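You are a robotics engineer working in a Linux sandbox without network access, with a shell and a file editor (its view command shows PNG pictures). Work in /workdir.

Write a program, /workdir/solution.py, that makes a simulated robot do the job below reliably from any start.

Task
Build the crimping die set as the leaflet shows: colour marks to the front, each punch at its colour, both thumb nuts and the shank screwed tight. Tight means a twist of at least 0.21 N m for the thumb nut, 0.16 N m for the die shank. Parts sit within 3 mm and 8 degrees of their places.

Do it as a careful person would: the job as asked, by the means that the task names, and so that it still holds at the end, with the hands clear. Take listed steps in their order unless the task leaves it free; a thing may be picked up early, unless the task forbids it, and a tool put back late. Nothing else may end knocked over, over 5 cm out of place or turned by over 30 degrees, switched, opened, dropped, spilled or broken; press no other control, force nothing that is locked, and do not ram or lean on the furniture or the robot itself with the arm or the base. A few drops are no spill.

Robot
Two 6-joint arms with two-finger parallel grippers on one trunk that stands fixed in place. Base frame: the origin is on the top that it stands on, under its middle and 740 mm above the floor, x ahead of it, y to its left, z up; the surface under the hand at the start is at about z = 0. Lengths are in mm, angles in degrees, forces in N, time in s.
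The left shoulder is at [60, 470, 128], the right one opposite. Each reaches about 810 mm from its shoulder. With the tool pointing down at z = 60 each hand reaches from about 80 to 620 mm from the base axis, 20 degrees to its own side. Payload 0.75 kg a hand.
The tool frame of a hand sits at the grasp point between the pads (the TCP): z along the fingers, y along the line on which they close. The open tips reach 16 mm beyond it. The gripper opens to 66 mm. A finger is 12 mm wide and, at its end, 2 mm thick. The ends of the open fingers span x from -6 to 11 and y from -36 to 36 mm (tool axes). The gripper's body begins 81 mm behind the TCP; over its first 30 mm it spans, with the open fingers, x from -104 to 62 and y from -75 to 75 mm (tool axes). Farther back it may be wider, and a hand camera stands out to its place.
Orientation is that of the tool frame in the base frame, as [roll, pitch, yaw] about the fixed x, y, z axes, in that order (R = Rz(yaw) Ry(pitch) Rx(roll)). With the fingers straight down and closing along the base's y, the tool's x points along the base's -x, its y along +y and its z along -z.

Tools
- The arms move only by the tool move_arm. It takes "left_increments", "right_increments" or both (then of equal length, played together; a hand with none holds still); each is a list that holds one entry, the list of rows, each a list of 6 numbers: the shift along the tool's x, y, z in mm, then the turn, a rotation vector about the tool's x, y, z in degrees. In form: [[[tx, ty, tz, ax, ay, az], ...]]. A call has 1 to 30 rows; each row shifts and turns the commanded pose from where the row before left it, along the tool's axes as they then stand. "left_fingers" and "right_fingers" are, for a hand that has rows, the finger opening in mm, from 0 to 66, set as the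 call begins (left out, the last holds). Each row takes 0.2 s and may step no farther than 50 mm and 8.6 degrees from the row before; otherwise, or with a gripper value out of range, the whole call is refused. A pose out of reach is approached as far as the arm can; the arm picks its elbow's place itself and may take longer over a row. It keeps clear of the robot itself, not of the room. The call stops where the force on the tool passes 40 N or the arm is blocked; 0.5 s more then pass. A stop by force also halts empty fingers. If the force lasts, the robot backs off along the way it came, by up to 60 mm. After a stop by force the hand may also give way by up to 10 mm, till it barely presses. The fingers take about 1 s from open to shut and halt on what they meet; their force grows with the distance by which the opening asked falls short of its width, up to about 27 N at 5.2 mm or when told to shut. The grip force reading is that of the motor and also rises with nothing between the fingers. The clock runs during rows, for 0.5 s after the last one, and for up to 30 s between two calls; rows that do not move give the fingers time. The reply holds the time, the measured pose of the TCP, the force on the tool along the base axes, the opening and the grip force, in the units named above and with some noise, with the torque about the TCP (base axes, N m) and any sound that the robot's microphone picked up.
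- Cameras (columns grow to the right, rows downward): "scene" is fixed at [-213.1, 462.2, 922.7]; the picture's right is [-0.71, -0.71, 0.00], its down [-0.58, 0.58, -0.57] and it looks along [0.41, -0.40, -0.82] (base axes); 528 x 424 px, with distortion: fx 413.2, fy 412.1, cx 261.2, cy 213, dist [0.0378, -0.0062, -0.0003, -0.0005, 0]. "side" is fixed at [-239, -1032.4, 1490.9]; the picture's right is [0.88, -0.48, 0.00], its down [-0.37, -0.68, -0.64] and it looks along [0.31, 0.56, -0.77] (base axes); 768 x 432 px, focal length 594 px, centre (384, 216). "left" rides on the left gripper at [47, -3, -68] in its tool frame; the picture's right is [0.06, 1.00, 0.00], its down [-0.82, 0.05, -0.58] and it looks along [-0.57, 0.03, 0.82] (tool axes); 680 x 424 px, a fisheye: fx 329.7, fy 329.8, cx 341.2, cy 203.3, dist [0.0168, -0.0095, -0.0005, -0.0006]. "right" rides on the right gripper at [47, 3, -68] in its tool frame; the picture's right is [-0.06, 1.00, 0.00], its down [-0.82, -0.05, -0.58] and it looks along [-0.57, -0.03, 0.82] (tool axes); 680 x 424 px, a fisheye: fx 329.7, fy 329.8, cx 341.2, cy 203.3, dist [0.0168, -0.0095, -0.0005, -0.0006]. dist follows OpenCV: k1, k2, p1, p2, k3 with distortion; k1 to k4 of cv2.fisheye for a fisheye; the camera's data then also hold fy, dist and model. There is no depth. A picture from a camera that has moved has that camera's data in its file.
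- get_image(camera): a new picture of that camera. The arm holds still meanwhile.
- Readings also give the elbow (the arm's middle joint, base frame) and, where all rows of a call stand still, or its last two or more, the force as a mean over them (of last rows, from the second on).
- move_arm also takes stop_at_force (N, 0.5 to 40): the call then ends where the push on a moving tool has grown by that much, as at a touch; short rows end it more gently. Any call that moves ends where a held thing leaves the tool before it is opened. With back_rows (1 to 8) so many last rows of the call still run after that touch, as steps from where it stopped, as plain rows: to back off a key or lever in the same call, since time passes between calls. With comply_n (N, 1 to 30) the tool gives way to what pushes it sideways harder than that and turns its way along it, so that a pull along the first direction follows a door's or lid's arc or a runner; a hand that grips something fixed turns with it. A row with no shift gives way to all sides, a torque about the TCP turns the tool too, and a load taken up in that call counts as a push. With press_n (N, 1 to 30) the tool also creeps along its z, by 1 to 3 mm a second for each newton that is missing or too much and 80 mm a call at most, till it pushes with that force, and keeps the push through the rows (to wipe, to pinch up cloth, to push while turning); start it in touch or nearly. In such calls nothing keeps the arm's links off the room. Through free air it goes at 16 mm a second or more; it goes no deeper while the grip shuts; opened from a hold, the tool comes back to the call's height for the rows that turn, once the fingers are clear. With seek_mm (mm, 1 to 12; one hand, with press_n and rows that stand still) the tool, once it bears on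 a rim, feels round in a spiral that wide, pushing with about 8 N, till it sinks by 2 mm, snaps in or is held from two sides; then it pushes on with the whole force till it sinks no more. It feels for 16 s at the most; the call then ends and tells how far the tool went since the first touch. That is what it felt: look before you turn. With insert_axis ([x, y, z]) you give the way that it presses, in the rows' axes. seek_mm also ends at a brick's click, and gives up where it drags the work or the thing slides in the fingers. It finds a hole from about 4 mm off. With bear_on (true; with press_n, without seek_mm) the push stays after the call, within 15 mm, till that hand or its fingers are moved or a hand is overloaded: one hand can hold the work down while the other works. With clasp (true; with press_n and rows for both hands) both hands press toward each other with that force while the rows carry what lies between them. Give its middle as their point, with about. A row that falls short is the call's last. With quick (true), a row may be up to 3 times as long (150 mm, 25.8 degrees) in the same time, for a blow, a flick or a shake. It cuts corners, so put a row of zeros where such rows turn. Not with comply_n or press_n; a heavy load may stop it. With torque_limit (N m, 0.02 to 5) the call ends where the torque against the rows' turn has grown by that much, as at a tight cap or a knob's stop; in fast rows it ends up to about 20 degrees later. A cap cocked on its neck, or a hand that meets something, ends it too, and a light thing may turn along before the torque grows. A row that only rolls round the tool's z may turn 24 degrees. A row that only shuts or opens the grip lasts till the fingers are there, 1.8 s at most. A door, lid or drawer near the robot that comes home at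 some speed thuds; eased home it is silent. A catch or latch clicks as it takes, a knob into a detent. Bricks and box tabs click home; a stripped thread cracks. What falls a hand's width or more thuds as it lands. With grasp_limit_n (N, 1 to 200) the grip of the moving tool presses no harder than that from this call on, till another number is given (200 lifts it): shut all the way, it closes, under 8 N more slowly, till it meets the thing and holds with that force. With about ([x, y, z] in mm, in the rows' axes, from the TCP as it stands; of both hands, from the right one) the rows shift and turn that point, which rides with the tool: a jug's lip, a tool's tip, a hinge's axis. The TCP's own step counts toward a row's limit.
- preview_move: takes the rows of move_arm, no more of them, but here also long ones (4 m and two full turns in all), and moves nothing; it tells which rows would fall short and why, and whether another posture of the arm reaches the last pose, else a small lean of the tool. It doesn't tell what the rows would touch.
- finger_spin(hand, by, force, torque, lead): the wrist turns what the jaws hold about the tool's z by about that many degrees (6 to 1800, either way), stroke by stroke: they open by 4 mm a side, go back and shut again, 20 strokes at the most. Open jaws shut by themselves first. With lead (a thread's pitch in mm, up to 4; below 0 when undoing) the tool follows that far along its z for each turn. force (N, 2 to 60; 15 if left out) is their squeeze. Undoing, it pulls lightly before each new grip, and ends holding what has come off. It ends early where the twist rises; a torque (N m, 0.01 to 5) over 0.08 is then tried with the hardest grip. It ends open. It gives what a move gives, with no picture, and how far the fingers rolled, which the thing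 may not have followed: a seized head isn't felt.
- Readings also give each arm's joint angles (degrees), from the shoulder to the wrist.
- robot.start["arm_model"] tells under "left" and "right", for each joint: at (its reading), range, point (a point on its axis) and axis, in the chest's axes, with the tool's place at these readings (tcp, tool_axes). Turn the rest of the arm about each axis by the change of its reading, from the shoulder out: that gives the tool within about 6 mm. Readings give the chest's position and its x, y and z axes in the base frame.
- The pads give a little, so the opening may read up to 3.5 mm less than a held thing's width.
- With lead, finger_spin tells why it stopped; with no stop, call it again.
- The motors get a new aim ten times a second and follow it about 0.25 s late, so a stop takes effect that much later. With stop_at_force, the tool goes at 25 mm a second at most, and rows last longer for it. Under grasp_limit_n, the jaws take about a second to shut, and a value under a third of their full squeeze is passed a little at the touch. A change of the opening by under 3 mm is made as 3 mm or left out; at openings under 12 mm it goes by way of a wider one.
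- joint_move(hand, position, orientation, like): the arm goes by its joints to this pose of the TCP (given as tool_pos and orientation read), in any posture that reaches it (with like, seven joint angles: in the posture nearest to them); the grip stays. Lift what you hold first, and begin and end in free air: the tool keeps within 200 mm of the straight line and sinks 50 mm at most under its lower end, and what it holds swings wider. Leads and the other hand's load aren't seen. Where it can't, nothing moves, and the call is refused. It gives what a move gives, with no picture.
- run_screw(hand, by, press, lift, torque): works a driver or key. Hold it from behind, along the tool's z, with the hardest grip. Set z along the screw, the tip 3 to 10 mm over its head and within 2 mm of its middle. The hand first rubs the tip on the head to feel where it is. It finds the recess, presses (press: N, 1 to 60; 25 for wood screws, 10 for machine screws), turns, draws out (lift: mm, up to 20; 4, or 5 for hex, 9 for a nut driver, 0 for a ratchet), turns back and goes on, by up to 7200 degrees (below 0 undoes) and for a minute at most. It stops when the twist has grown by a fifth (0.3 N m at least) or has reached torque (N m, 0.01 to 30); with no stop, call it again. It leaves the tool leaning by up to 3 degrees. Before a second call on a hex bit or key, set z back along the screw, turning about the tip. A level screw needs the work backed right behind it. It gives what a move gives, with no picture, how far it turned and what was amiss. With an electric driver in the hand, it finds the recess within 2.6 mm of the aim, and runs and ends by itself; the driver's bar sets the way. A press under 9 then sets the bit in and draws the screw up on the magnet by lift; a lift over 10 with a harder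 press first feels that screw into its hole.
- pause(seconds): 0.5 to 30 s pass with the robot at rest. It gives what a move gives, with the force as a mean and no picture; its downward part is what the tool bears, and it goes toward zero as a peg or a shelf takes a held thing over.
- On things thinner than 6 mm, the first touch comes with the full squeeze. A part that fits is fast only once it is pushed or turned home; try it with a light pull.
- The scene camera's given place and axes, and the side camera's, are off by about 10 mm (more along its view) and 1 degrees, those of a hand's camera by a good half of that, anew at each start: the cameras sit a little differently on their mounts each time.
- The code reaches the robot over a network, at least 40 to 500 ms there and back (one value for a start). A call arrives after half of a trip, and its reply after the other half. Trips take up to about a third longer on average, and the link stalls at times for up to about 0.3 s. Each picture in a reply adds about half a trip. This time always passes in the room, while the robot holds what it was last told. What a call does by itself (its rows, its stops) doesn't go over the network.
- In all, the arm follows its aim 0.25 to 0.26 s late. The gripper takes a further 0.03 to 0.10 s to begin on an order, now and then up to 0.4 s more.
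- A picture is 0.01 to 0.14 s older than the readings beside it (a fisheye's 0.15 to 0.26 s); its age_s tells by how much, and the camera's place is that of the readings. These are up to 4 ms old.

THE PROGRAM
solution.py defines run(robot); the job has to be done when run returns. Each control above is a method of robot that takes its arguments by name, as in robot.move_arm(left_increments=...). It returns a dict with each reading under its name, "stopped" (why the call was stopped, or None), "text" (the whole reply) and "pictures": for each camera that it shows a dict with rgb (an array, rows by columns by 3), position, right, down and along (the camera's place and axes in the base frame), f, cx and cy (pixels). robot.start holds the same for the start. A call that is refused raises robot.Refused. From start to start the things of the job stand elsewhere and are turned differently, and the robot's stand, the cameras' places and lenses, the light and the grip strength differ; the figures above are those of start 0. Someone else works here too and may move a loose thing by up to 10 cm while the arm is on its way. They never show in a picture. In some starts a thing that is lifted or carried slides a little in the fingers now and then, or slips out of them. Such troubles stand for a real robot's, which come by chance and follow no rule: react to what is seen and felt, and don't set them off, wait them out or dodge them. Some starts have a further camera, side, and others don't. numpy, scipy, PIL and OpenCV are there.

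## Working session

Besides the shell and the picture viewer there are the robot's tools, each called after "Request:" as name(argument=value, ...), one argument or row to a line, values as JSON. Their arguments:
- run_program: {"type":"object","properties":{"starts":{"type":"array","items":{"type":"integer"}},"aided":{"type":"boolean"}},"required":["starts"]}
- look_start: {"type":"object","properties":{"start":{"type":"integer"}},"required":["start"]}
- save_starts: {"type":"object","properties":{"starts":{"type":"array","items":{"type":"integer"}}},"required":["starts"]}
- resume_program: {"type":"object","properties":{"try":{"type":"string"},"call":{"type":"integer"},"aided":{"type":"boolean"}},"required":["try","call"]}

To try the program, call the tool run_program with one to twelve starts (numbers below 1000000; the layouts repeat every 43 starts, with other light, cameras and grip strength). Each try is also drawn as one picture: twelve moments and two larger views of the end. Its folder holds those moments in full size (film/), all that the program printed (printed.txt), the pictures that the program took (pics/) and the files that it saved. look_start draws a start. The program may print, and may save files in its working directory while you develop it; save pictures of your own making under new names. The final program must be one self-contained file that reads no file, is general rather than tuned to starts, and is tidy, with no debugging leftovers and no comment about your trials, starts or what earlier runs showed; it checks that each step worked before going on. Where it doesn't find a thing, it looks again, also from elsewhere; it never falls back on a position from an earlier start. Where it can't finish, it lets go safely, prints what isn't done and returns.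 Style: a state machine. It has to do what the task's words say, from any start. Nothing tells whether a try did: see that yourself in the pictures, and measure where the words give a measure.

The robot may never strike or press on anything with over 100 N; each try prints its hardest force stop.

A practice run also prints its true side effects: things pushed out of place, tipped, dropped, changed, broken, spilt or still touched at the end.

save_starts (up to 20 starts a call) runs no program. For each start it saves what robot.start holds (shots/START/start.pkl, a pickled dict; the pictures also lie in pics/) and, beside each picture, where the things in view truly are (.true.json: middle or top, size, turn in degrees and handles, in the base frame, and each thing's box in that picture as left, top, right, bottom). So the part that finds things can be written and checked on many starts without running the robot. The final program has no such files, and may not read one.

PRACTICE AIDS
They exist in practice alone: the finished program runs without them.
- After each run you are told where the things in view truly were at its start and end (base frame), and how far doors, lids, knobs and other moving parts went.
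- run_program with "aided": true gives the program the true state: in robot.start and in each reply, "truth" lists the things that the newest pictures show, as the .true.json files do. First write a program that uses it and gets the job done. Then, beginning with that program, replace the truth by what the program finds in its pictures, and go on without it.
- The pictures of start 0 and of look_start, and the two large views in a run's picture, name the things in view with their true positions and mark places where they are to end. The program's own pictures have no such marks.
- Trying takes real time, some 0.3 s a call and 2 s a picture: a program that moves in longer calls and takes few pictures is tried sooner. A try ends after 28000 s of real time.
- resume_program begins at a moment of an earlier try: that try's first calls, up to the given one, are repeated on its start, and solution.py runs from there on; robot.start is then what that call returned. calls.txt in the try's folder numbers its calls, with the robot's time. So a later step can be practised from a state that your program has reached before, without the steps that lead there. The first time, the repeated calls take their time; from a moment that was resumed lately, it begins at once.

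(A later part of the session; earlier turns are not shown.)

```bash
cd /workdir && ls -la . src runs | head -80 && wc -l src/*.py && cat build.py && cat src/1_geometry.py
```

```text
.:
total 84
drwxr-xr-x  9 agent agent  4096 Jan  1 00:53 .
drwxr-xr-x 22 root  root   4096 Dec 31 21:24 ..
-rw-r--r--  1 agent agent   271 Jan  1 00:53 build.py
drwxr-xr-x  3 agent agent  4096 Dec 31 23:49 dev
drwxr-xr-x  2 agent agent  4096 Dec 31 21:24 pics
drwxr-xr-x 21 agent agent  4096 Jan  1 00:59 runs
drwxr-xr-x 28 agent agent  4096 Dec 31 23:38 shots
-rw-r--r--  1 agent agent 43024 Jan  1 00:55 solution.py
drwxr-xr-x  2 agent agent  4096 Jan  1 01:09 src
drwxr-xr-x  3 agent agent  4096 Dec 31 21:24 start0
drwxr-xr-x  3 agent agent  4096 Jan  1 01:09 tmp

runs:
total 84
drwxr-xr-x 21 agent agent 4096 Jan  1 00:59 .
drwxr-xr-x  9 agent agent 4096 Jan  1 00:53 ..
drwxr-xr-x  4 agent agent 4096 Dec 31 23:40 003_start0
drwxr-xr-x  4 agent agent 4096 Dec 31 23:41 004_start0
drwxr-xr-x  4 agent agent 4096 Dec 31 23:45 005_start15
drwxr-xr-x  4 agent agent 4096 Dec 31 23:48 006_start15
drwxr-xr-x  4 agent agent 4096 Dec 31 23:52 007_start13
drwxr-xr-x  4 agent agent 4096 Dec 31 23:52 007_start16
drwxr-xr-x  4 agent agent 4096 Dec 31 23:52 007_start17
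drwxr-xr-x  4 agent agent 4096 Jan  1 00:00 008_start2
drwxr-xr-x  4 agent agent 4096 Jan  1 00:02 009_start2
drwxr-xr-x  4 agent agent 4096 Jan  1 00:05 010_start13
drwxr-xr-x  4 agent agent 4096 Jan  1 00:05 010_start14
drwxr-xr-x  4 agent agent 4096 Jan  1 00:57 011_start0
drwxr-xr-x  4 agent agent 4096 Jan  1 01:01 012_start14
drwxr-xr-x  4 agent agent 4096 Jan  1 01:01 012_start17
drwxr-xr-x  4 agent agent 4096 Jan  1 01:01 012_start2
drwxr-xr-x  4 agent agent 4096 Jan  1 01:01 012_start21
drwxr-xr-x  4 agent agent 4096 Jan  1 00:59 012_start24
drwxr-xr-x  4 agent agent 4096 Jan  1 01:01 012_start5
drwxr-xr-x  4 agent agent 4096 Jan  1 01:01 012_start9

src:
total 100
drwxr-xr-x 2 agent agent  4096 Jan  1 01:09 .
drwxr-xr-x 9 agent agent  4096 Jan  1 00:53 ..
-rw-r--r-- 1 agent agent  4877 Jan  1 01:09 1_geometry.py
-rw-r--r-- 1 agent agent 11067 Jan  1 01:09 2_shapes.py
-rw-r--r-- 1 agent agent  7319 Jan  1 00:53 3_vision.py
-rw-r--r-- 1 agent agent  6161 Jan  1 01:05 3b_colour.py
-rw-r--r-- 1 agent agent  4764 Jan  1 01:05 4_parts.py
-rw-r--r-- 1 agent agent  6513 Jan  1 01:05 4b_finder.py
-rw-r--r-- 1 agent agent 10713 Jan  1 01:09 5_arm.py
-rw-r--r-- 1 agent agent  6240 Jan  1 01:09 6_bench.py
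-rw-r--r-- 1 agent agent 10030 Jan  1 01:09 7_plan.py
-rw-r--r-- 1 agent agent  6078 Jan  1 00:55 8_job.py
  148 src/1_geometry.py
  246 src/2_shapes.py
  151 src/3_vision.py
  106 src/3b_colour.py
  107 src/4_parts.py
  118 src/4b_finder.py
  209 src/5_arm.py
  136 src/6_bench.py
  176 src/7_plan.py
  118 src/8_job.py
 1515 total
import glob,sys,re
src=''.join(open(f).read() for f in sorted(glob.glob('src/[0-9]*.py')))
if 'final' in sys.argv: src=''.join(l for l in src.splitlines(True) if not l.rstrip().endswith('#D'))
open('solution.py' if 'lib' not in sys.argv else 'tmp/lib.py','w').write(src)
"""Builds the crimping die set with two arms, guided by the hand cameras.

Lengths are in mm and angles in degrees unless a name says otherwise. Poses are 4 x 4 matrices.
The world frame is the base frame with z = 0 on the table. The shoe's frame has x along the
shoe and its front toward -y; a part's frame has z along its holes and z = 0 at its foot.
"""
from dataclasses import dataclass, field
from functools import cache, cached_property
from itertools import product

import cv2
import numpy as np
from scipy.optimize import least_squares
from scipy.spatial import ConvexHull
from scipy.spatial.transform import Rotation
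import os, pickle, time  #D
np.set_printoptions(precision=1, suppress=True, linewidth=200)  #D
NOTES = []  #D
def note(*a):  #D
    NOTES.append(' '.join(f'{x:.2f}' if isinstance(x, float) else str(x) for x in a))  #D
    if os.path.basename(os.getcwd()) != 'workdir': open('notes.txt', 'a').write(NOTES[-1] + '\n')  #D


# ---------------------------------------------------------------- poses

def rotation(vector):
    """Rotation matrix of a rotation vector in degrees."""
    x, y, z = vector = np.radians(vector)
    angle = np.sqrt(vector @ vector)
    if angle < 1e-12:
        return np.eye(3)
    cross = np.array([[0, -z, y], [z, 0, -x], [-y, x, 0]]) / angle
    return np.eye(3) + np.sin(angle) * cross + (1 - np.cos(angle)) * cross @ cross


def pose(place=(0, 0, 0), turn=(0, 0, 0)):
    matrix = np.eye(4)
    matrix[:3, :3] = rotation(turn)
    matrix[:3, 3] = place
    return matrix


def shift(x=0.0, y=0.0, z=0.0):
    matrix = np.eye(4)
    matrix[:3, 3] = x, y, z
    return matrix


def about_x(angle):
    return pose(turn=(angle, 0, 0))


def about_y(angle):
    return pose(turn=(0, angle, 0))


def about_z(angle):
    return pose(turn=(0, 0, angle))


def inverse(matrix):
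    result = np.eye(4)
    result[:3, :3] = matrix[:3, :3].T
    result[:3, 3] = -matrix[:3, :3].T @ matrix[:3, 3]
    return result


def twist(matrix):
    """Shift and rotation vector of a pose, as six numbers."""
    return np.r_[matrix[:3, 3], Rotation.from_matrix(matrix[:3, :3]).as_rotvec(degrees=True)]


def untwist(six):
    return pose(six[:3], six[3:])


def apply(matrix, points):
    return np.asarray(points, float) @ matrix[:3, :3].T + matrix[:3, 3]


def heading(matrix):
    return np.degrees(np.arctan2(matrix[1, 0], matrix[0, 0]))


def on_table(x, y, yaw=0.0):
    return pose((x, y, 0), (0, 0, yaw))


def levelled(matrix):
    """The same pose with its z axis swung to the vertical."""
    result = matrix.copy()
    axis = np.cross(matrix[:3, 2], (0, 0, 1))
    angle = np.degrees(np.arctan2(norm(axis), matrix[2, 2]))
    result[:3, :3] = rotation(axis / (norm(axis) + 1e-12) * angle) @ matrix[:3, :3]
    return result


def apart(a, b):
    """Horizontal distance of two poses."""
    return norm(a[:2, 3] - b[:2, 3])


def norm(vector, axis=None):
    return np.linalg.norm(vector, axis=axis)


def unit(vectors):
    return vectors / (np.linalg.norm(vectors, axis=-1, keepdims=True) + 1e-12)


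def pointing_down(yaw, lean=0.0):
    """Tool orientation whose camera faces the heading yaw; a positive lean points it ahead."""
    return about_z(yaw) @ about_y(180 - lean)


# ---------------------------------------------------------------- kinematics

SHOULDER = {"left": np.array([60, 470, 128.0]), "right": np.array([60, -470, 128.0])}
JOINT_SIGNS = {"left": np.array([-1, 1, 1, -1, 1, -1]), "right": np.ones(6)}
JOINT_LOW = np.array([-150, -95, 14, -120, 10, -168])
JOINT_HIGH = np.array([150, 67, 165, 120, 120, 168])
ELBOW_OFFSET, UPPER_ARM, FOREARM, HAND = 60.0, 300.0, 300.0, 199.75


def forward(side, q):
    elbow = shift(*SHOULDER[side]) @ about_z(q[0]) @ about_y(q[1]) @ shift(ELBOW_OFFSET, 0, UPPER_ARM)
    wrist = elbow @ about_y(q[2]) @ shift(z=FOREARM)
    return wrist @ about_z(q[3]) @ about_y(q[4]) @ about_z(q[5]) @ shift(z=HAND)


def backward(side, tool):
    """Joint angles of a tool pose; a pose beyond reach gives the stretched arm."""
    x, y, z = tool[:3, 3] - HAND * tool[:3, 2] - SHOULDER[side]
    out, upper = np.hypot(x, y), np.hypot(ELBOW_OFFSET, UPPER_ARM)
    bend = np.arccos(np.clip((out ** 2 + z ** 2 - upper ** 2 - FOREARM ** 2) / (2 * upper * FOREARM), -1, 1))
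    crook = np.arctan2(ELBOW_OFFSET, UPPER_ARM)
    lift = np.arctan2(out, z) - np.arctan2(FOREARM * np.sin(bend), upper + FOREARM * np.cos(bend)) - crook
    q1, q2, q3 = np.degrees([np.arctan2(y, x), lift, bend + crook])
    rest = (rotation((0, 0, q1)) @ rotation((0, q2 + q3, 0))).T @ tool[:3, :3]
    wrist = np.arctan2(rest[1, 2], rest[0, 2]), np.arccos(np.clip(rest[2, 2], -1, 1)), np.arctan2(rest[2, 1], -rest[2, 0])
    return np.r_[q1, q2, q3, np.degrees(wrist)]


def joint_room(q):
    """How far the joints are from their nearest limit."""
    return min((q - JOINT_LOW).min(), (JOINT_HIGH - q).min())
```

```bash
cd /workdir && cat src/2_shapes.py
```

```text
# ---------------------------------------------------------------- shapes

class Shape:
    """A rigid thing as sampled edges, flanks of turned surfaces, and convex solids."""

    FACES = 18

    def __init__(self):
        self.edges = np.zeros((0, 6))       # point, tangent
        self.flanks = np.zeros((0, 9))      # point on the axis, axis, radius, slope, side
        self.planes = np.zeros((0, self.FACES, 4))
        self.corners = []

    def line(self, a, b, count):
        a, b = np.array(a, float), np.array(b, float)
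        points = a + np.arange(1, count + 1)[:, None] / (count + 1) * (b - a)
        self.edges = np.vstack([self.edges, np.c_[points, np.tile(unit(b - a), (count, 1))]])
        return self

    def loop(self, corners, spacing):
        for a, b in zip(corners, corners[1:] + corners[:1]):
            self.line(a, b, max(2, round(norm(np.subtract(a, b)) / spacing)))
        return self

    def rectangle(self, a, b, z, x=0, y=0, spacing=4):
        return self.loop([(x - a, y - b, z), (x + a, y - b, z), (x + a, y + b, z), (x - a, y + b, z)], spacing)

    def circle(self, radius, z, x=0, y=0):
        angles = np.linspace(0, 2 * np.pi, int(8 + 1.4 * radius), endpoint=False)
        c, s, zero = np.cos(angles), np.sin(angles), 0 * angles
        self.edges = np.vstack([self.edges, np.c_[x + radius * c, y + radius * s, z + zero, -s, c, zero]])
        return self

    def solid(self, corners):
        corners = np.array(corners, float)
        planes = np.unique(ConvexHull(corners).equations.round(4), axis=0)
        planes = planes[np.arange(self.FACES) % len(planes)]
        self.planes = np.concatenate([self.planes, planes[None]])
        self.corners.append(corners)
        return self

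    def box(self, a, b, low, high, x=0, y=0):
        steps = 2 + int(a // 25)
        return self.solid(list(product(np.linspace(x - a, x + a, steps), (y - b, y + b), (low, high))))

    def block(self, a, b, low, high, x=0, y=0, spacing=4):
        """A box with all its edges."""
        self.rectangle(a, b, low, x, y, spacing).rectangle(a, b, high, x, y, spacing)
        for i, j in product((x - a, x + a), (y - b, y + b)):
            self.line((i, j, low), (i, j, high), max(1, round((high - low) / spacing)))
        return self.box(a, b, low, high, x, y)

    def rod(self, radius, low, high, x=0, y=0, top=None):
        """A cylinder, or with top a cone, whose flanks count as edges."""
        top = radius if top is None else top
        count = int(np.clip((high - low) / 3, 1, 14))
        for u, side in product(np.arange(1, count + 1) / (count + 1), (1, -1)):
            flank = x, y, low + u * (high - low), 0, 0, 1, radius + u * (top - radius), (top - radius) / (high - low), side
            self.flanks = np.vstack([self.flanks, flank])
        angles = np.arange(16) * np.pi / 8
        return self.solid([(x + r * np.cos(a), y + r * np.sin(a), z) for r, z in ((radius, low), (top, high)) for a in angles])

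    def drum(self, radius, low, high):
        """A cylinder with both its rims."""
        return self.rod(radius, low, high).circle(radius, low).circle(radius, high)

    def moved(self, matrix):
        result, turn = Shape(), matrix[:3, :3].T
        result.edges = np.c_[apply(matrix, self.edges[:, :3]), self.edges[:, 3:] @ turn]
        result.flanks = np.c_[apply(matrix, self.flanks[:, :3]), self.flanks[:, 3:6] @ turn, self.flanks[:, 6:]]
        normals = self.planes[..., :3] @ turn
        result.planes = np.dstack([normals, self.planes[..., 3] - normals @ matrix[:3, 3]])
        result.corners = [apply(matrix, corners) for corners in self.corners]
        return result

    def __add__(self, other):
        result = Shape()
        result.edges = np.vstack([self.edges, other.edges])
        result.flanks = np.vstack([self.flanks, other.flanks])
        result.planes = np.concatenate([self.planes, other.planes])
        result.corners = self.corners + other.corners
        return result

    @cached_property
    def bounds(self):
        return np.array([(corners.min(0), corners.max(0)) for corners in self.corners]).reshape(-1, 2, 3)

    @cached_property
    def cloud(self):
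        """Points that cover the solids closely enough to test for collisions."""
        points = [np.vstack(self.corners), self.edges[:, :3], self.flanks[:, :3]]
        return np.vstack(points)

    def outline(self, eye):
        """Points and tangents of all edges and flanks as seen from eye."""
        centre, axis, (radius, slope, side) = self.flanks[:, :3], self.flanks[:, 3:6], self.flanks[:, 6:].T
        height = ((eye - centre) * axis).sum(1)
        across = eye - centre - height[:, None] * axis
        cos = (radius + slope * height) / (norm(across, 1) + 1e-9)
        sin = side * np.sqrt(np.maximum(1 - cos ** 2, 0))
        out = cos[:, None] * unit(across) + sin[:, None] * np.cross(axis, unit(across))
        flanks = np.c_[centre + radius[:, None] * out, unit(axis + slope[:, None] * out)][abs(cos) < 1]
        both = np.vstack([self.edges, flanks])
        return both[:, :3], both[:, 3:]

    def hides(self, eye, points, grow=-0.25):
        """Which points lie behind a solid, as seen from eye."""
        hidden = np.zeros(len(points), bool)
        for planes in self.planes:
            start = planes[:, :3] @ eye + planes[:, 3] - grow
            rate = (points - eye) @ planes[:, :3].T + 1e-9
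            crossing = -start / rate
            enter = np.where(rate < 0, crossing, 0).max(1, initial=0)
            hidden |= enter < np.where(rate > 0, crossing, 1).min(1, initial=1)
        return hidden

    def clearance(self, points, enough=40.0):
        """Least distance of the points from the solids, up to enough; below zero inside."""
        low, high = self.bounds[:, 0] - enough, self.bounds[:, 1] + enough
        least = enough
        for i in np.flatnonzero((points.max(0) > low).all(1) & (points.min(0) < high).all(1)):
            near = points[((points > low[i]) & (points < high[i])).all(1)]
            if len(near):
                least = min(least, (near @ self.planes[i, :, :3].T + self.planes[i, :, 3]).max(1).min())
        return least


# ---------------------------------------------------------------- the gripper

OPEN = 66.0
TIP = np.array([3.5, 0.0, 16.0])     # middle of the fingers' ends, in the tool frame
FINGER_SECTIONS = (                  # z, then the spans in x and, from the gripping face outward, in y
    (16, -1.2, 8.8, 0.0, 1.0), (-38, -21, 19.2, 5.4, 26), (-47, -24, 26, 6, 28), (-64, -27, 33, 8, 30), (-81, -22, 22, 8, 30))
BODY_BOXES = (                       # rail, hand camera, front bracket, motor
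    ((-22, 22), (-75, 75), (-111, -81)), ((38, 62), (-12, 12), (-82, -58)),
    ((-104, -40), (-23, 23), (-125, -81)), ((-35, 35), (-40, 40), (-215, -111)))


def finger_section(section, gap, side):
    z, x0, x1, y0, y1 = section
    return [(x, side * (gap / 2 + y), z) for x in (x0, x1) for y in (y0, y1)]


def fingers(gap):
    """Both fingers as solids, in the tool frame."""
    shape = Shape()
    for side, (a, b) in product((1, -1), ((0, 2), (1, 5))):
        shape.solid([p for section in FINGER_SECTIONS[a:b] for p in finger_section(section, gap, side)])
    return shape


def finger_edges(gap):
    """The edges that the fingers show to their own camera."""
    shape = Shape()
    for side in (1, -1):
        near, far, outer, inner = ((x, side * (gap / 2 + y), z) for x, y, z in (
            (8.74, 0.23, 16.36), (-1.14, -0.19, 15.07), (17.8, 22.8, -31.5), (-23.5, 6.15, -45.4)))
        shape.line(near, outer, 22).line(near, far, 4).line(far, inner, 22)
    return shape


def gripper_cloud(gap):
    """Points over the gripper's surface, in the tool frame."""
    points = shut_gripper_cloud()
    on_finger = (points[:, 2] > -81) & (points[:, 0] < 36)
    return points + np.outer(np.sign(points[:, 1]) * on_finger, (0, gap / 2, 0))


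@cache
def shut_gripper_cloud():
    sections = np.array(FINGER_SECTIONS)[::-1]
    points = []
    for z, side in product(np.r_[16, 12, np.arange(6, -82, -7)], (1, -1)):
        x0, x1, y0, y1 = (np.interp(z, sections[:, 0], column) for column in sections.T[1:])
        xs, ys = np.linspace(x0, x1, 3 + int((x1 - x0) // 14)), np.linspace(y0, y1, 2 + int((y1 - y0) // 10))
        points += [(x, side * (y + 0.01), z) for x, y in product(xs, ys) if x in (x0, x1) or y in (y0, y1)]
    for box, spacing in zip(BODY_BOXES, (13, 9, 10, 30)):
        grid = np.array(list(product(*(np.linspace(a, b, 2 + (b - a) // spacing) for a, b in box))))
        points += list(grid[(grid[:, :, None] == np.array(box)).any((1, 2))])
    return np.array(points)


# ---------------------------------------------------------------- the die set

SHOE_TOP, PILLAR_X, PILLAR_TOP, PIN_TOP, PUNCH_PITCH = 22.0, 76.0, 125.5, 34.0, 24.0
FRONT_MARK = (76.0, -38.0, SHOE_TOP)


def shoe_shape():
    shape = Shape().block(109.8, 51.8, 1.7, SHOE_TOP, spacing=6).rectangle(38.5, 13.45, 28).rectangle(35.5, 10.55, 28)
    for side in (1, -1):
        x = side * PILLAR_X
        shape.box(38.5, 1.5, SHOE_TOP, 28, y=12 * side).box(1.5, 13.5, SHOE_TOP, 28, x=37 * side)
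        shape.rod(7.8, SHOE_TOP, 103.3, x).circle(7.8, 103.3, x).rod(7.8, 103.3, 108.7, x, top=3.9)
        shape.rod(3.9, 108.7, PILLAR_TOP - 0.6, x).circle(3.3, PILLAR_TOP + 0.3, x)
        for pin in ((48 * side, 0), (16 * side, 38), (16 * side, -38)):
            shape.rod(2.85, SHOE_TOP, PIN_TOP - 1.5, *pin).circle(1.85, PIN_TOP, *pin)
    return shape


def anvil_shape():
    shape = Shape().block(35, 10, 0, 21)
    for x in (-24, 0, 24):
        shape.rectangle(7, 10, 24, x).box(7, 10, 21, 24, x)
    return shape


def guide_shape():
    shape = Shape().block(26, 7, 0, 15, spacing=3)
    for side in (1, -1):
        shape.circle(3.25, 15, 16 * side).circle(3.25, 0, 16 * side).box(2, 7, 15, 19, 8.5 * side)
    return shape


def plate_shape(thickness, bore):
    shape = Shape().block(98, 23, 0, thickness, spacing=6)
    for x, z in product((-PILLAR_X, PILLAR_X), (0, thickness)):
        shape.circle(bore, z, x)
    return shape


def punch_plate_shape():
    shape = plate_shape(12, 12.1)
    for x in (-PUNCH_PITCH, 0, PUNCH_PITCH):
        shape.circle(5, 12, x).rectangle(6.7, 3.9, 12, x, -16.5)
    return shape


def shank_shape():
    shape = Shape().drum(13, 0, 20).rod(10.5, 20, 28).rod(13, 28, 37).circle(13, 28)
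    return shape.rod(13, 37, 40, top=11.3).circle(11.3, 40).circle(3.8, 0)


SHOE = shoe_shape()
SHOE_BLOCK = Shape().box(110, 52, 1.7, SHOE_TOP)
MAST = Shape().rod(52, 0, 50).rod(46, 50, 120).rod(30, 120, 900)
ARM_BASES = sum((Shape().rod(106, 0, 20, x, y).rod(72, 20, 190, x, y) for x, y, _ in SHOULDER.values()), Shape())
LEAFLET_WIDTH, LEAFLET_DEPTH = 420.0, 195.0


def leaflet_shape(width=LEAFLET_WIDTH):
    """The leaflet on its easel; x runs back from the middle of its lower edge."""
    section = (0, 0), (0, 8), (118, 278), (130, 278), (LEAFLET_DEPTH, 0)
    return Shape().solid([(x, y, z) for x, z in section for y in (-width / 2, width / 2)])
```

```bash
cd /workdir && cat src/3_vision.py src/3b_colour.py
```

```text
# ---------------------------------------------------------------- the hand cameras

WIDTH, HEIGHT = 680, 424
FOCAL, CENTRE = np.array([329.7, 329.8]), np.array([341.2, 203.3])
DISTORTION = np.array([-0.0006, -0.0005, -0.0095, 0.0168, 1.0])
MOUNTS = {"left": pose((47, -2.9, -68.25), (-28.07, -26.45, 83.62)), "right": pose((47, 2.9, -69), (-26.9, -28.5, 90.2))}


def project(points):
    """Pixels of points in the camera's frame."""
    out = np.hypot(points[..., 0], points[..., 1]) + 1e-9
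    angle = np.arctan2(out, points[..., 2])
    return CENTRE + FOCAL * points[..., :2] * (angle * np.polyval(DISTORTION, np.minimum(angle, 1.4) ** 2) / out)[..., None]


def rays(pixels):
    """Unit directions of pixels in the camera's frame."""
    flat = (np.asarray(pixels, float) - CENTRE) / FOCAL
    angle = bent = norm(flat, -1) + 1e-9
    for _ in range(4):
        angle = bent / np.polyval(DISTORTION, angle ** 2)
    return np.concatenate([flat * (np.sin(angle) / bent)[..., None], np.cos(angle)[..., None]], -1)


GRID = 4
GRID_RAYS = rays(np.dstack(np.meshgrid(np.arange(1.5, WIDTH, GRID), np.arange(1.5, HEIGHT, GRID))))


def in_picture(pixels, border=4):
    return ((pixels > border) & (pixels < (WIDTH - border, HEIGHT - border))).all(-1) & (norm(pixels - CENTRE, -1) < 335)


def sample(image, pixels):
    grid = pixels.reshape(len(pixels), -1, 2).astype(np.float32)
    values = cv2.remap(image, grid, None, cv2.INTER_LINEAR, borderMode=cv2.BORDER_REPLICATE)
    return values.reshape(pixels.shape[:-1] + image.shape[2:])


def nearest_edges(lab, pixels, normals, spread):
    """For each pixel, the offset along its normal to the likeliest edge, and that edge's strength."""
    steps = np.arange(-2 * spread - 1.5, 2 * spread + 1.51, 0.5)
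    along = normals[:, ::-1] * (1, -1)
    probes = (pixels[:, None, None] + steps[:, None, None] * normals[:, None, None]
              + np.array([-1.0, 0.0, 1.0])[:, None] * along[:, None, None])
    profile = sample(lab, probes).mean(2)
    slope = norm(profile[:, 3:] - profile[:, :-3], 2) / 1.5
    steps = (steps[3:] + steps[:-3]) / 2
    before, here, after = slope[:, :-2], slope[:, 1:-1], slope[:, 2:]
    score = ((here >= before) & (here > after)) * np.sqrt(np.minimum(here, 12)) * np.exp(-0.5 * (steps[1:-1] / spread) ** 2)
    best = np.arange(len(score)), score.argmax(1)
    a, b, c = before[best], here[best], after[best]
    offset = steps[1:-1][best[1]] + 0.5 * np.clip(0.5 * (a - c) / np.minimum(a - 2 * b + c, -1e-6), -0.5, 0.5)
    return offset, (score[best] > 0) * np.clip((b - 1) / 3, 0, 1)


@dataclass
class Fit:
    """A shape's pose found in a picture, the share of its edges that were seen, and how sure it is."""
    pose: np.ndarray
    support: float = 0.0
    count: int = 0
    information: np.ndarray = field(default_factory=lambda: np.zeros((6, 6)))


class View:
    """A picture from a hand camera, with the joint angles at which it was taken."""

    def __init__(self, arm, rgb):
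        self.arm, self.rgb, self.joints, self.gap = arm, rgb, arm.joints, arm.gap

    @property
    def tool(self):
        return self.arm.tool_at(self.joints)

    @property
    def camera(self):
        return self.tool @ self.arm.mount

    @cached_property
    def lab(self):
        lab = cv2.cvtColor(self.rgb.astype(np.float32) / 255, cv2.COLOR_RGB2Lab) * np.float32([1, 1.3, 1.3])
        return cv2.GaussianBlur(lab, (0, 0), 0.7)

    def pixels(self, points):
        return project(apply(inverse(self.camera), points))

    def ground(self, pixels, height=0.0):
        """Where the pixels' rays meet a level plane."""
        camera = self.camera
        direction = rays(pixels) @ camera[:3, :3].T
        return camera[:3, 3] + direction * ((height - camera[2, 3]) / np.minimum(direction[..., 2], -1e-3))[..., None]

    def covers(self):
        """What is always in the way of the camera: its own fingers."""
        return fingers(self.gap).moved(self.tool)

    def visible(self, shape, place, covers):
        """The shape's edge samples, in its own frame, that the camera sees past the covers."""
        camera = self.camera
        eye = apply(inverse(place), camera[:3, 3])
        points, tangents = shape.outline(eye)
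        world = apply(place, points)
        keep = in_picture(project(apply(inverse(camera), world)))
        points, tangents, world = points[keep], tangents[keep], world[keep]
        keep = ~(shape.hides(eye, points) | covers.hides(camera[:3, 3], world, grow=0.6))
        return points[keep], tangents[keep]

    def image_edges(self, place, points, tangents):
        relative = inverse(self.camera) @ place
        pixels = project(apply(relative, points))
        along = unit(project(apply(relative, points + 0.2 * tangents)) - pixels)
        return pixels, along[:, ::-1] * (-1, 1)

    def slide(self, shape, place, covers, reach):
        """Swings a pose about the camera, by up to reach pixels, to where its edges lie best on the picture's."""
        points, tangents = self.visible(shape, place, covers)
        if len(points) < 8:
            return place
        pixels, normals = self.image_edges(place, points[::1 + len(points) // 250], tangents[::1 + len(points) // 250])
        smooth = cv2.GaussianBlur(self.lab, (0, 0), 1.6)
        shifts = np.array(list(product(range(-reach, reach + 1, 2), repeat=2)))
        gx, gy = (sample(cv2.Sobel(smooth, -1, i, 1 - i) / 8, pixels[:, None] + shifts) for i in (1, 0))
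        nx, ny = normals.T[:, :, None, None]
        score = np.clip(norm(gx * nx + gy * ny, 2) - norm(gx * ny - gy * nx, 2), 0, 2.5).mean(0)
        score *= 1 - 0.15 * (norm(shifts, 1) / reach) ** 2
        middle, camera = pixels.mean(0), self.camera
        swing = pose(turn=np.degrees(np.cross(rays(middle), rays(middle + shifts[score.argmax()]))))
        return camera @ swing @ inverse(camera) @ place

    def fit(self, shape, place, covers, doubt, spreads=(4, 3, 2, 1.5, 1.2, 1.2), start=None):
        """Fits the shape's edges to the picture. doubt is the error expected of place, along and about its own axes."""
        prior = np.diag(1 / np.square(doubt, dtype=float))
        guess = place if start is None else start
        for spread in spreads:
            points, tangents = self.visible(shape, guess, covers)
            if len(points) < 8:
                return Fit(place)
            pixels, normals = self.image_edges(guess, points, tangents)
            offset, strength = nearest_edges(self.lab, pixels, normals, spread)
            relative = inverse(self.camera) @ guess
            nudged = np.array([apply(relative @ untwist(nudge), points) for nudge in np.eye(6) * 1e-3])
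            jacobian = ((project(nudged) - pixels) * normals).sum(2).T / 1e-3
            strayed, step = twist(inverse(place) @ guess), np.zeros(6)
            for _ in range(4):
                weight = 2 * strength / (1 + ((offset - jacobian @ step) / (0.4 * spread)) ** 2) ** 2
                information = jacobian.T @ (jacobian * weight[:, None])
                step = np.linalg.solve(information + prior, jacobian.T @ (weight * offset) - prior @ strayed)
            guess = guess @ untwist(step)
        support = ((abs(offset - jacobian @ step) < 0.8) & (strength > 0.2)).mean()
        return Fit(guess, support, len(points), information)

    @cached_property
    def open_pixels(self):
        """1 where the picture shows something other than the fingers or the lens's dark corners."""
        directions = GRID_RAYS.reshape(-1, 3)
        hidden = fingers(self.gap).moved(inverse(self.arm.mount)).hides(np.zeros(3), 300 * directions, grow=0.8)
        clear = (~hidden & (directions[:, 2] > 0.53)).reshape(GRID_RAYS.shape[:2])
        return cv2.resize(clear.astype(np.float32), (WIDTH, HEIGHT), interpolation=cv2.INTER_NEAREST)

    @cached_property
    def over_bench(self):
        """1 where an open pixel's ray ends within the working area."""
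        x, y, _ = np.moveaxis(self.ground(project(GRID_RAYS)), -1, 0)
        inside = ((x > -130) & (x < 820) & (abs(y) < 700)).astype(np.float32)
        return cv2.resize(inside, (WIDTH, HEIGHT), interpolation=cv2.INTER_NEAREST) * self.open_pixels

    @cached_property
    def tint(self):
        """Per pixel: brightness, saturation and hue, with the table as the reference for light and white."""
        red, green, blue = np.moveaxis(np.log(cv2.GaussianBlur(self.rgb.astype(np.float32), (0, 0), 0.7) + 6), -1, 0)
        tint = np.dstack([green, red - green, blue - green])
        bench = tint[::3, ::3][self.over_bench[::3, ::3] > 0]
        brown = bench[(bench[:, 1] - bench[:, 2] > 0.12) & (bench[:, 0] > 3.3)]
        table = np.median(brown if len(brown) else tint.reshape(-1, 3), axis=0)
        bright, red, blue = np.moveaxis(tint - table + np.float32(TABLE_TINT), -1, 0)
        return bright, np.hypot(red, blue), np.degrees(np.arctan2(red, -blue))

    def likeness(self, colour):
        """Per pixel, from 0 to 1: how well it has this colour."""
        return COLOURS[colour](*self.tint).astype(np.float32) * self.open_pixels

    def clear_of(self, shape):
        """1 where the bench is seen past the fingers and the shape."""
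        camera = self.camera
        ends = apply(camera, 1200 * GRID_RAYS.reshape(-1, 3))
        clear = ~shape.hides(camera[:3, 3], ends, grow=2.5).reshape(GRID_RAYS.shape[:2])
        return cv2.resize(clear.astype(np.float32), (WIDTH, HEIGHT), interpolation=cv2.INTER_NEAREST) * self.over_bench

    def silhouette(self, shape, place, origin, size):
        """The shape drawn into a window of the picture."""
        image = np.zeros(size[::-1], np.uint8)
        relative = inverse(self.camera) @ place
        for corners in shape.corners:
            outline = cv2.convexHull(((project(apply(relative, corners)) - origin) * 8).astype(np.int32))
            cv2.fillConvexPoly(image, outline, 1, shift=3)
        return image

    def overlap(self, likeness, shape, place, reach, clear=None):
        """Slides a lying shape by up to reach pixels to where it covers the colour best; gives the score and the pose."""
        pixels = self.pixels(apply(place, np.vstack(shape.corners)))
        rim = int(np.clip(0.2 * np.ptp(pixels, axis=0).min(), 3, 10))
        low, high = np.floor(pixels.min(0) - rim - 1).astype(int), np.ceil(pixels.max(0) + rim + 1).astype(int)
        if (high - low).max() > 900:
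            return 0.0, place
        inside = self.silhouette(shape, place, low, high - low)
        around = cv2.dilate(inside, np.ones((2 * rim + 1,) * 2, np.uint8)) - inside
        size, middle = tuple((high - low + 2 * reach).tolist()), tuple((low + high - 1) / 2)
        window = np.float32([[1, 0, reach - low[0]], [0, 1, reach - low[1]]])
        colour, seen = (cv2.warpAffine(image, window, size) for image in (likeness, self.open_pixels if clear is None else clear))
        hit, spill, shown = (cv2.matchTemplate(image, mask.astype(np.float32), cv2.TM_CCORR)
                             for image, mask in ((colour, inside), (colour, around), (seen, inside)))
        score = hit / (np.maximum(shown, 0.6 * inside.sum()) + spill + 1)
        _, best, _, at = cv2.minMaxLoc(score)
        height = np.vstack(shape.corners)[:, 2].mean() + place[2, 3]
        before, after = self.ground(np.array([middle, np.add(middle, at) - reach]), height)
        return best, shift(*(after - before)) @ place

    def blobs(self, likeness, least):
        """Middle, half size and area of the coloured patches, largest first."""
        _, _, stats, middles = cv2.connectedComponentsWithStats((likeness > 0.5).astype(np.uint8))
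        found = [(middle, max(box[2:4]) // 2, box[4]) for box, middle in zip(stats[1:], middles[1:]) if box[4] >= least]
        return sorted(found, key=lambda blob: -blob[2])


def ramp(values, start, end):
    return np.clip((values - start) / (end - start), 0, 1)


def band(values, low, high, soft):
    return ramp(values, low - soft, low + soft) * ramp(values, high + soft, high - soft)


def steel(bright, saturation, hue):
    return ramp(saturation, 0.19, 0.12) * ramp(bright, -0.45, -0.2)


def black(bright, saturation, hue):
    return np.maximum(ramp(saturation, 0.22, 0.16) * ramp(bright, 0.0, -0.2), ramp(saturation, 0.5, 0.4) * ramp(bright, -0.8, -1.05))


TABLE_TINT = (0, 0.19, -0.19)
COLOURS = {
    "table": lambda bright, saturation, hue: band(saturation, 0.17, 0.36, 0.02) * band(hue, 25, 65, 3) * ramp(bright, -0.9, -0.7),
    "wood": lambda bright, saturation, hue: band(saturation, 0.34, 0.62, 0.03) * band(hue, 27, 48, 3) * ramp(bright, -0.7, -0.5),
    "shoe": lambda bright, saturation, hue: band(saturation, 0.12, 0.36, 0.03) * band(hue, -135, -100, 8) * ramp(bright, -0.8, -0.5),
    "blue": lambda bright, saturation, hue: ramp(saturation, 0.28, 0.42) * band(hue, -172, -128, 6),
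    "orange": lambda bright, saturation, hue: ramp(saturation, 0.48, 0.62) * band(hue, 27, 62, 3),
    "brass": lambda bright, saturation, hue: ramp(saturation, 0.42, 0.58) * band(hue, 4, 27, 3),
    "red": lambda bright, saturation, hue: ramp(saturation, 0.22, 0.36) * band(hue, 68, 102, 4),
    "yellow": lambda bright, saturation, hue: ramp(saturation, 0.2, 0.32) * band(hue, -10, 16, 3) * ramp(bright, -0.35, 0),
    "green": lambda bright, saturation, hue: ramp(saturation, 0.2, 0.32) * band(hue, -72, -28, 5),
    "steel": steel,
    "black": black,
    "black and steel": lambda *tint: np.minimum(steel(*tint) + black(*tint), 1),
}
```

```bash
cd /workdir && cat src/4_parts.py src/4b_finder.py
```

```text
# ---------------------------------------------------------------- the parts

@dataclass(frozen=True, eq=False)
class Rest:
    """A way in which a part lies on the table. Its frame is level, on the table under the part's middle."""
    name: str
    part: np.ndarray        # the part's pose in that frame
    shape: Shape
    patch: Shape
    yaws: tuple             # the headings that look different


@dataclass(frozen=True, eq=False)
class Kind:
    """A kind of part: how it looks, where it is pinched, and how it may be turned without a change."""
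    name: str
    shape: Shape
    colour: str
    height: float
    width: float            # across the fingers
    pinch: float            # height of the finger tips over its foot
    period: int = 0         # turn about its z after which it looks the same; 0 for a round part
    patch: Shape = None     # the piece of it that has the colour, if not all
    reversible: bool = False
    slant: float = 0.0      # of its axis, when it lies on its side
    raised: float = 0.0     # how high its foot usually is when it stands

    @cached_property
    def rests(self):
        turns = [("upright", np.eye(4), self.period)]
        if self.period == 0:
            turns.append(("lying", about_y(90 + self.slant), 180 if self.reversible else 360))
        elif self.width < 30:
            turns += [("on its side", about_x(90), 360), ("on end", about_y(90), 360)]
        if not self.reversible:
            turns.append(("upside down", about_y(180), self.period))
        rests = []
        for name, turn, period in turns:
            part = turn @ shift(z=-self.height / 2)
            part = shift(z=self.raised * (name == "upright") - self.shape.moved(part).bounds[:, 0, 2].min()) @ part
            yaws = tuple(range(0, max(period, 1), 6 if self.width > 40 else 12))
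            rests.append(Rest(name, part, self.shape.moved(part), (self.patch or self.shape).moved(part), yaws))
        return rests


ANVIL = Kind("anvil", anvil_shape(), "black and steel", 24, 20, 12, 180)
GUIDE = Kind("strip guide", guide_shape(), "brass", 19, 14, 5, 180)
POST = Kind("stop post", Shape().drum(7.05, 0, 40).circle(3.3, 39).circle(3.3, 1), "orange", 40, 14, 22, reversible=True)
SPRING = Kind("spring", Shape().drum(15.1, 1.7, 48.2).circle(8.2, 48.2).circle(8.2, 1.7).box(8, 8, 0, 50), "blue", 50, 30, 28, reversible=True)
BUSH = Kind("guide bush", Shape().drum(15.8, 0, 3.8).rod(11.5, 3.8, 27).circle(11.5, 27).circle(8.2, 27).circle(8.2, 0),
            "brass", 27, 23, 10, slant=10.5)
PUNCH_PLATE = Kind("punch plate", punch_plate_shape(), "steel", 12, 46, 3, 360, Shape().box(98, 23, 9, 12))
PUNCH_SHAPE = Shape().drum(8.5, 34, 44).rod(4.55, 5, 34).rod(2, 0, 5, top=4.55)
PUNCHES = [Kind(colour + " punch", PUNCH_SHAPE, colour, 44, 17, 35.5, patch=Shape().rod(8.5, 34, 44), slant=-7.8, raised=3)
           for colour in ("red", "yellow", "green")]
TOP_PLATE = Kind("top plate", plate_shape(10, 8.5).rod(3.95, 10, 21).circle(3, 22), "black", 22, 46, 2.5, 180)
NUT = Kind("thumb nut", Shape().drum(15.6, 5, 16).circle(4.25, 16).rod(8, 0, 5).circle(8, 0).circle(4.25, 0), "steel", 16, 30, 5,
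           patch=Shape().rod(15.6, 13, 16))
SHANK = Kind("shank", shank_shape(), "steel", 40, 26, 14)
RACK = Kind("rack", Shape().block(61, 22, 0, 30, spacing=6), "wood", 30, 44, 0, 180)


@dataclass(eq=False)
class Part:
    """A part, and where it is known to be: lying at a place, or with rest None in a hand or on the shoe."""
    kind: Kind
    rest: Rest = None
    place: np.ndarray = None
    seated: bool = False
    score: float = 0.0

    @property
    def pose(self):
        return self.place if self.rest is None else self.place @ self.rest.part

    @property
    def shape(self):
        return self.kind.shape.moved(self.pose)


@dataclass(frozen=True, eq=False)
class Step:
    """A step of the leaflet: a part's seat in the shoe's frame, and how far above it the part starts to engage."""
    kind: Kind
    seat: np.ndarray
    entry: float
    torque: float = 0.0


def over_pillars(kind, z, torque=0.0):
    return [Step(kind, shift(x, 0, z), PILLAR_TOP - z, torque) for x in (-PILLAR_X, PILLAR_X)]


STEPS = [
    Step(ANVIL, shift(0, 0, SHOE_TOP), 6),
    *(Step(GUIDE, shift(0, y, SHOE_TOP), PIN_TOP - SHOE_TOP) for y in (-38, 38)),
    *(Step(POST, shift(x, 0, SHOE_TOP), PIN_TOP - SHOE_TOP) for x in (-48, 48)),
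    *over_pillars(SPRING, SHOE_TOP),
    *over_pillars(BUSH, 72),
    Step(PUNCH_PLATE, shift(0, 0, 76), PILLAR_TOP - 76),
    *(Step(kind, shift(x, 0, 54), 34) for kind, x in zip(PUNCHES, (-PUNCH_PITCH, 0, PUNCH_PITCH))),
    Step(TOP_PLATE, shift(0, 0, 99), PILLAR_TOP - 99),
    *over_pillars(NUT, 109, torque=0.21),
    Step(SHANK, shift(0, 0, 109), 12, torque=0.16),
]


# ---------------------------------------------------------------- finding things

MAP_CELL, MAP_CORNER = 4.0, np.array([-120.0, -700.0])
MAP_POINTS = np.dstack([*np.meshgrid(np.arange(-120, 840, MAP_CELL), np.arange(-700, 700, MAP_CELL), indexing="ij"), np.zeros((240, 350))])


def bare_table(views):
    """Maps of the table: how often each cell was seen bare, and how often it was seen at all."""
    bare, seen = np.zeros((2, *MAP_POINTS.shape[:2]), np.float32)
    for view in views:
        pixels = view.pixels(MAP_POINTS)
        shown = in_picture(pixels) * sample(view.open_pixels, pixels) * (norm(MAP_POINTS - view.camera[:3, 3], 2) < 700)
        bare += shown * sample(view.likeness("table"), pixels)
        seen += shown
    return bare, seen


def find_leaflet(bare, seen):
    """The leaflet's pose: a rectangle of its size where the table is never seen, with bare table around it."""
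    table = np.where(seen > 0.5, np.minimum(bare, 1), 0.5).astype(np.float32)
    offsets = np.dstack(np.meshgrid(np.arange(-15, 36), np.arange(-65, 66), indexing="ij")) * MAP_CELL
    best = -np.inf, None
    for yaw in range(-30, 31, 2):
        back, along = np.moveaxis(offsets @ rotation((0, 0, yaw))[:2, :2], -1, 0)
        inside = (back > 0) & (back < 70) & (abs(along) < LEAFLET_WIDTH / 2)
        around = (back > -24) & (back < 70) & (abs(along) < LEAFLET_WIDTH / 2 + 24) & ~inside
        score = cv2.matchTemplate(table, (around / around.sum() - inside / inside.sum()).astype(np.float32), cv2.TM_CCORR)
        cell = np.unravel_index(score.argmax(), score.shape)
        best = max(best, (score[cell], on_table(*MAP_CORNER + MAP_CELL * np.add(cell, (15, 65)), yaw)), key=lambda option: option[0])
    return best[1] if best[0] > 0.5 else None


def doubt_of(kind, lateral):
    return lateral, lateral, 1.2 + kind.raised / 2, 0.6, 0.6, 8


def share_shown(view, clear, patch, place):
    pixels = view.pixels(apply(place, np.vstack(patch.corners)))
    return (in_picture(pixels) * sample(clear, pixels)).mean()


def marks_agree(view, plate):
    """How much more the punch plate's marks look as they should with this pose than turned about."""
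    def agreement(place):
        spots = view.pixels(apply(place, [(x, -16.5, 12) for x in (-PUNCH_PITCH, 0, PUNCH_PITCH)]))
        return sum(sample(view.likeness(kind.colour), spot[None])[0] for kind, spot in zip(PUNCHES, spots))

    return agreement(plate) - agreement(plate @ about_z(180))


def fit_lying(view, kind, rest, place, covers):
    """Fits a part that lies about at this place; where its ends differ, it is tried both ways round."""
    fit = view.fit(rest.shape, place, covers, doubt_of(kind, 6), (3, 2, 1.5, 1.2, 1.2))
    if max(rest.yaws) < 180:
        return fit
    other = view.fit(rest.shape, fit.pose @ about_z(180), covers, doubt_of(kind, 6), (3, 2, 1.5, 1.2, 1.2))
    if kind is PUNCH_PLATE and rest.name == "upright" and abs(agreement := marks_agree(view, fit.pose)) > 0.5:
        return fit if agreement > 0 else other
    return max(fit, other, key=lambda option: option.support)


def candidates(view, kind, rest, likeness, clear):
    """Places in one picture where the part may lie in this way, each with a score."""
    height = rest.patch.bounds[..., 2].mean()
    for middle, size, area in view.blobs(likeness, 25)[:12]:
        x, y, _ = view.ground(middle, height)
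        expected = cv2.contourArea(cv2.convexHull(view.pixels(np.vstack(rest.patch.corners) + (x, y, 0)).astype(np.float32)))
        if not 0.2 * expected < area < 12 * expected or norm(view.camera[:3, 3] - (x, y, 0)) > 620:
            continue
        reach = int(np.clip(size * (0.5 if area < 1.3 * expected else 1), 5, 70))
        options = [view.overlap(likeness, rest.patch, on_table(x, y, yaw), reach, clear) for yaw in rest.yaws if yaw < 180 or kind.slant]
        score, place = max(options, key=lambda option: option[0])
        if score > 0.35:
            fit = fit_lying(view, kind, rest, view.overlap(likeness, rest.patch, place, 3, clear)[1], view.covers())
            yield Part(kind, rest, fit.pose, score=score * fit.support * min(1.0, share_shown(view, clear, rest.patch, fit.pose) + 0.2))


def colour_evidence(part, views, likenesses, clears):
    """How well the part's colour is seen at its place, over all pictures that show the place; None if none does."""
    scores, weights = [], []
    for view, likeness, clear in zip(views, likenesses, clears):
        if share_shown(view, clear, part.rest.patch, part.place) > 0.7:
            scores.append(view.overlap(likeness, part.rest.patch, part.place, 6, clear)[0])
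            weights.append(norm(view.camera[:3, 3] - part.place[:3, 3]) ** -3)
    return np.average(scores, weights=weights) if scores else None


def clash(a, b):
    """Whether two supposed parts take up the same room."""
    if {a.kind, b.kind} in [{RACK, punch} for punch in PUNCHES]:
        return False
    return any(p.shape.clearance(apply(q.pose, [(0, 0, z * q.kind.height) for z in (0.2, 0.5, 0.8)])) < 1.5 for p, q in ((a, b), (b, a)))


def find_parts(views, kinds, fixtures, any_way=False):
    """All parts of these kinds that the pictures show on the table, the surest first."""
    clears = [view.clear_of(fixtures) for view in views]
    found = []
    for colour in dict.fromkeys(kind.colour for kind in kinds):
        likenesses = [view.likeness(colour) * clear for view, clear in zip(views, clears)]
        for kind in (kind for kind in kinds if kind.colour == colour):
            for rest in kind.rests if (any_way or kind is SHANK) and kind is not RACK else kind.rests[:1]:
                seen = [part for view, likeness, clear in zip(views, likenesses, clears) for part in candidates(view, kind, rest, likeness, clear)]
                distinct = []
                for part in sorted(seen, key=lambda part: -part.score):
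                    if part.score > 0.15 and all(apart(part.place, other.place) > 12 for other in distinct):
                        distinct.append(part)
                for part in distinct:
                    evidence = colour_evidence(part, views, likenesses, clears) or 0.3
                    part.score = np.sqrt(part.score * evidence) * (1 if rest.name == "upright" or kind is SHANK else 0.93)
                found += distinct
    chosen = []
    for part in sorted(found, key=lambda part: -part.score):
        if part.score > 0.3 and not any(clash(part, other) for other in chosen):
            chosen.append(part)
    return chosen
```

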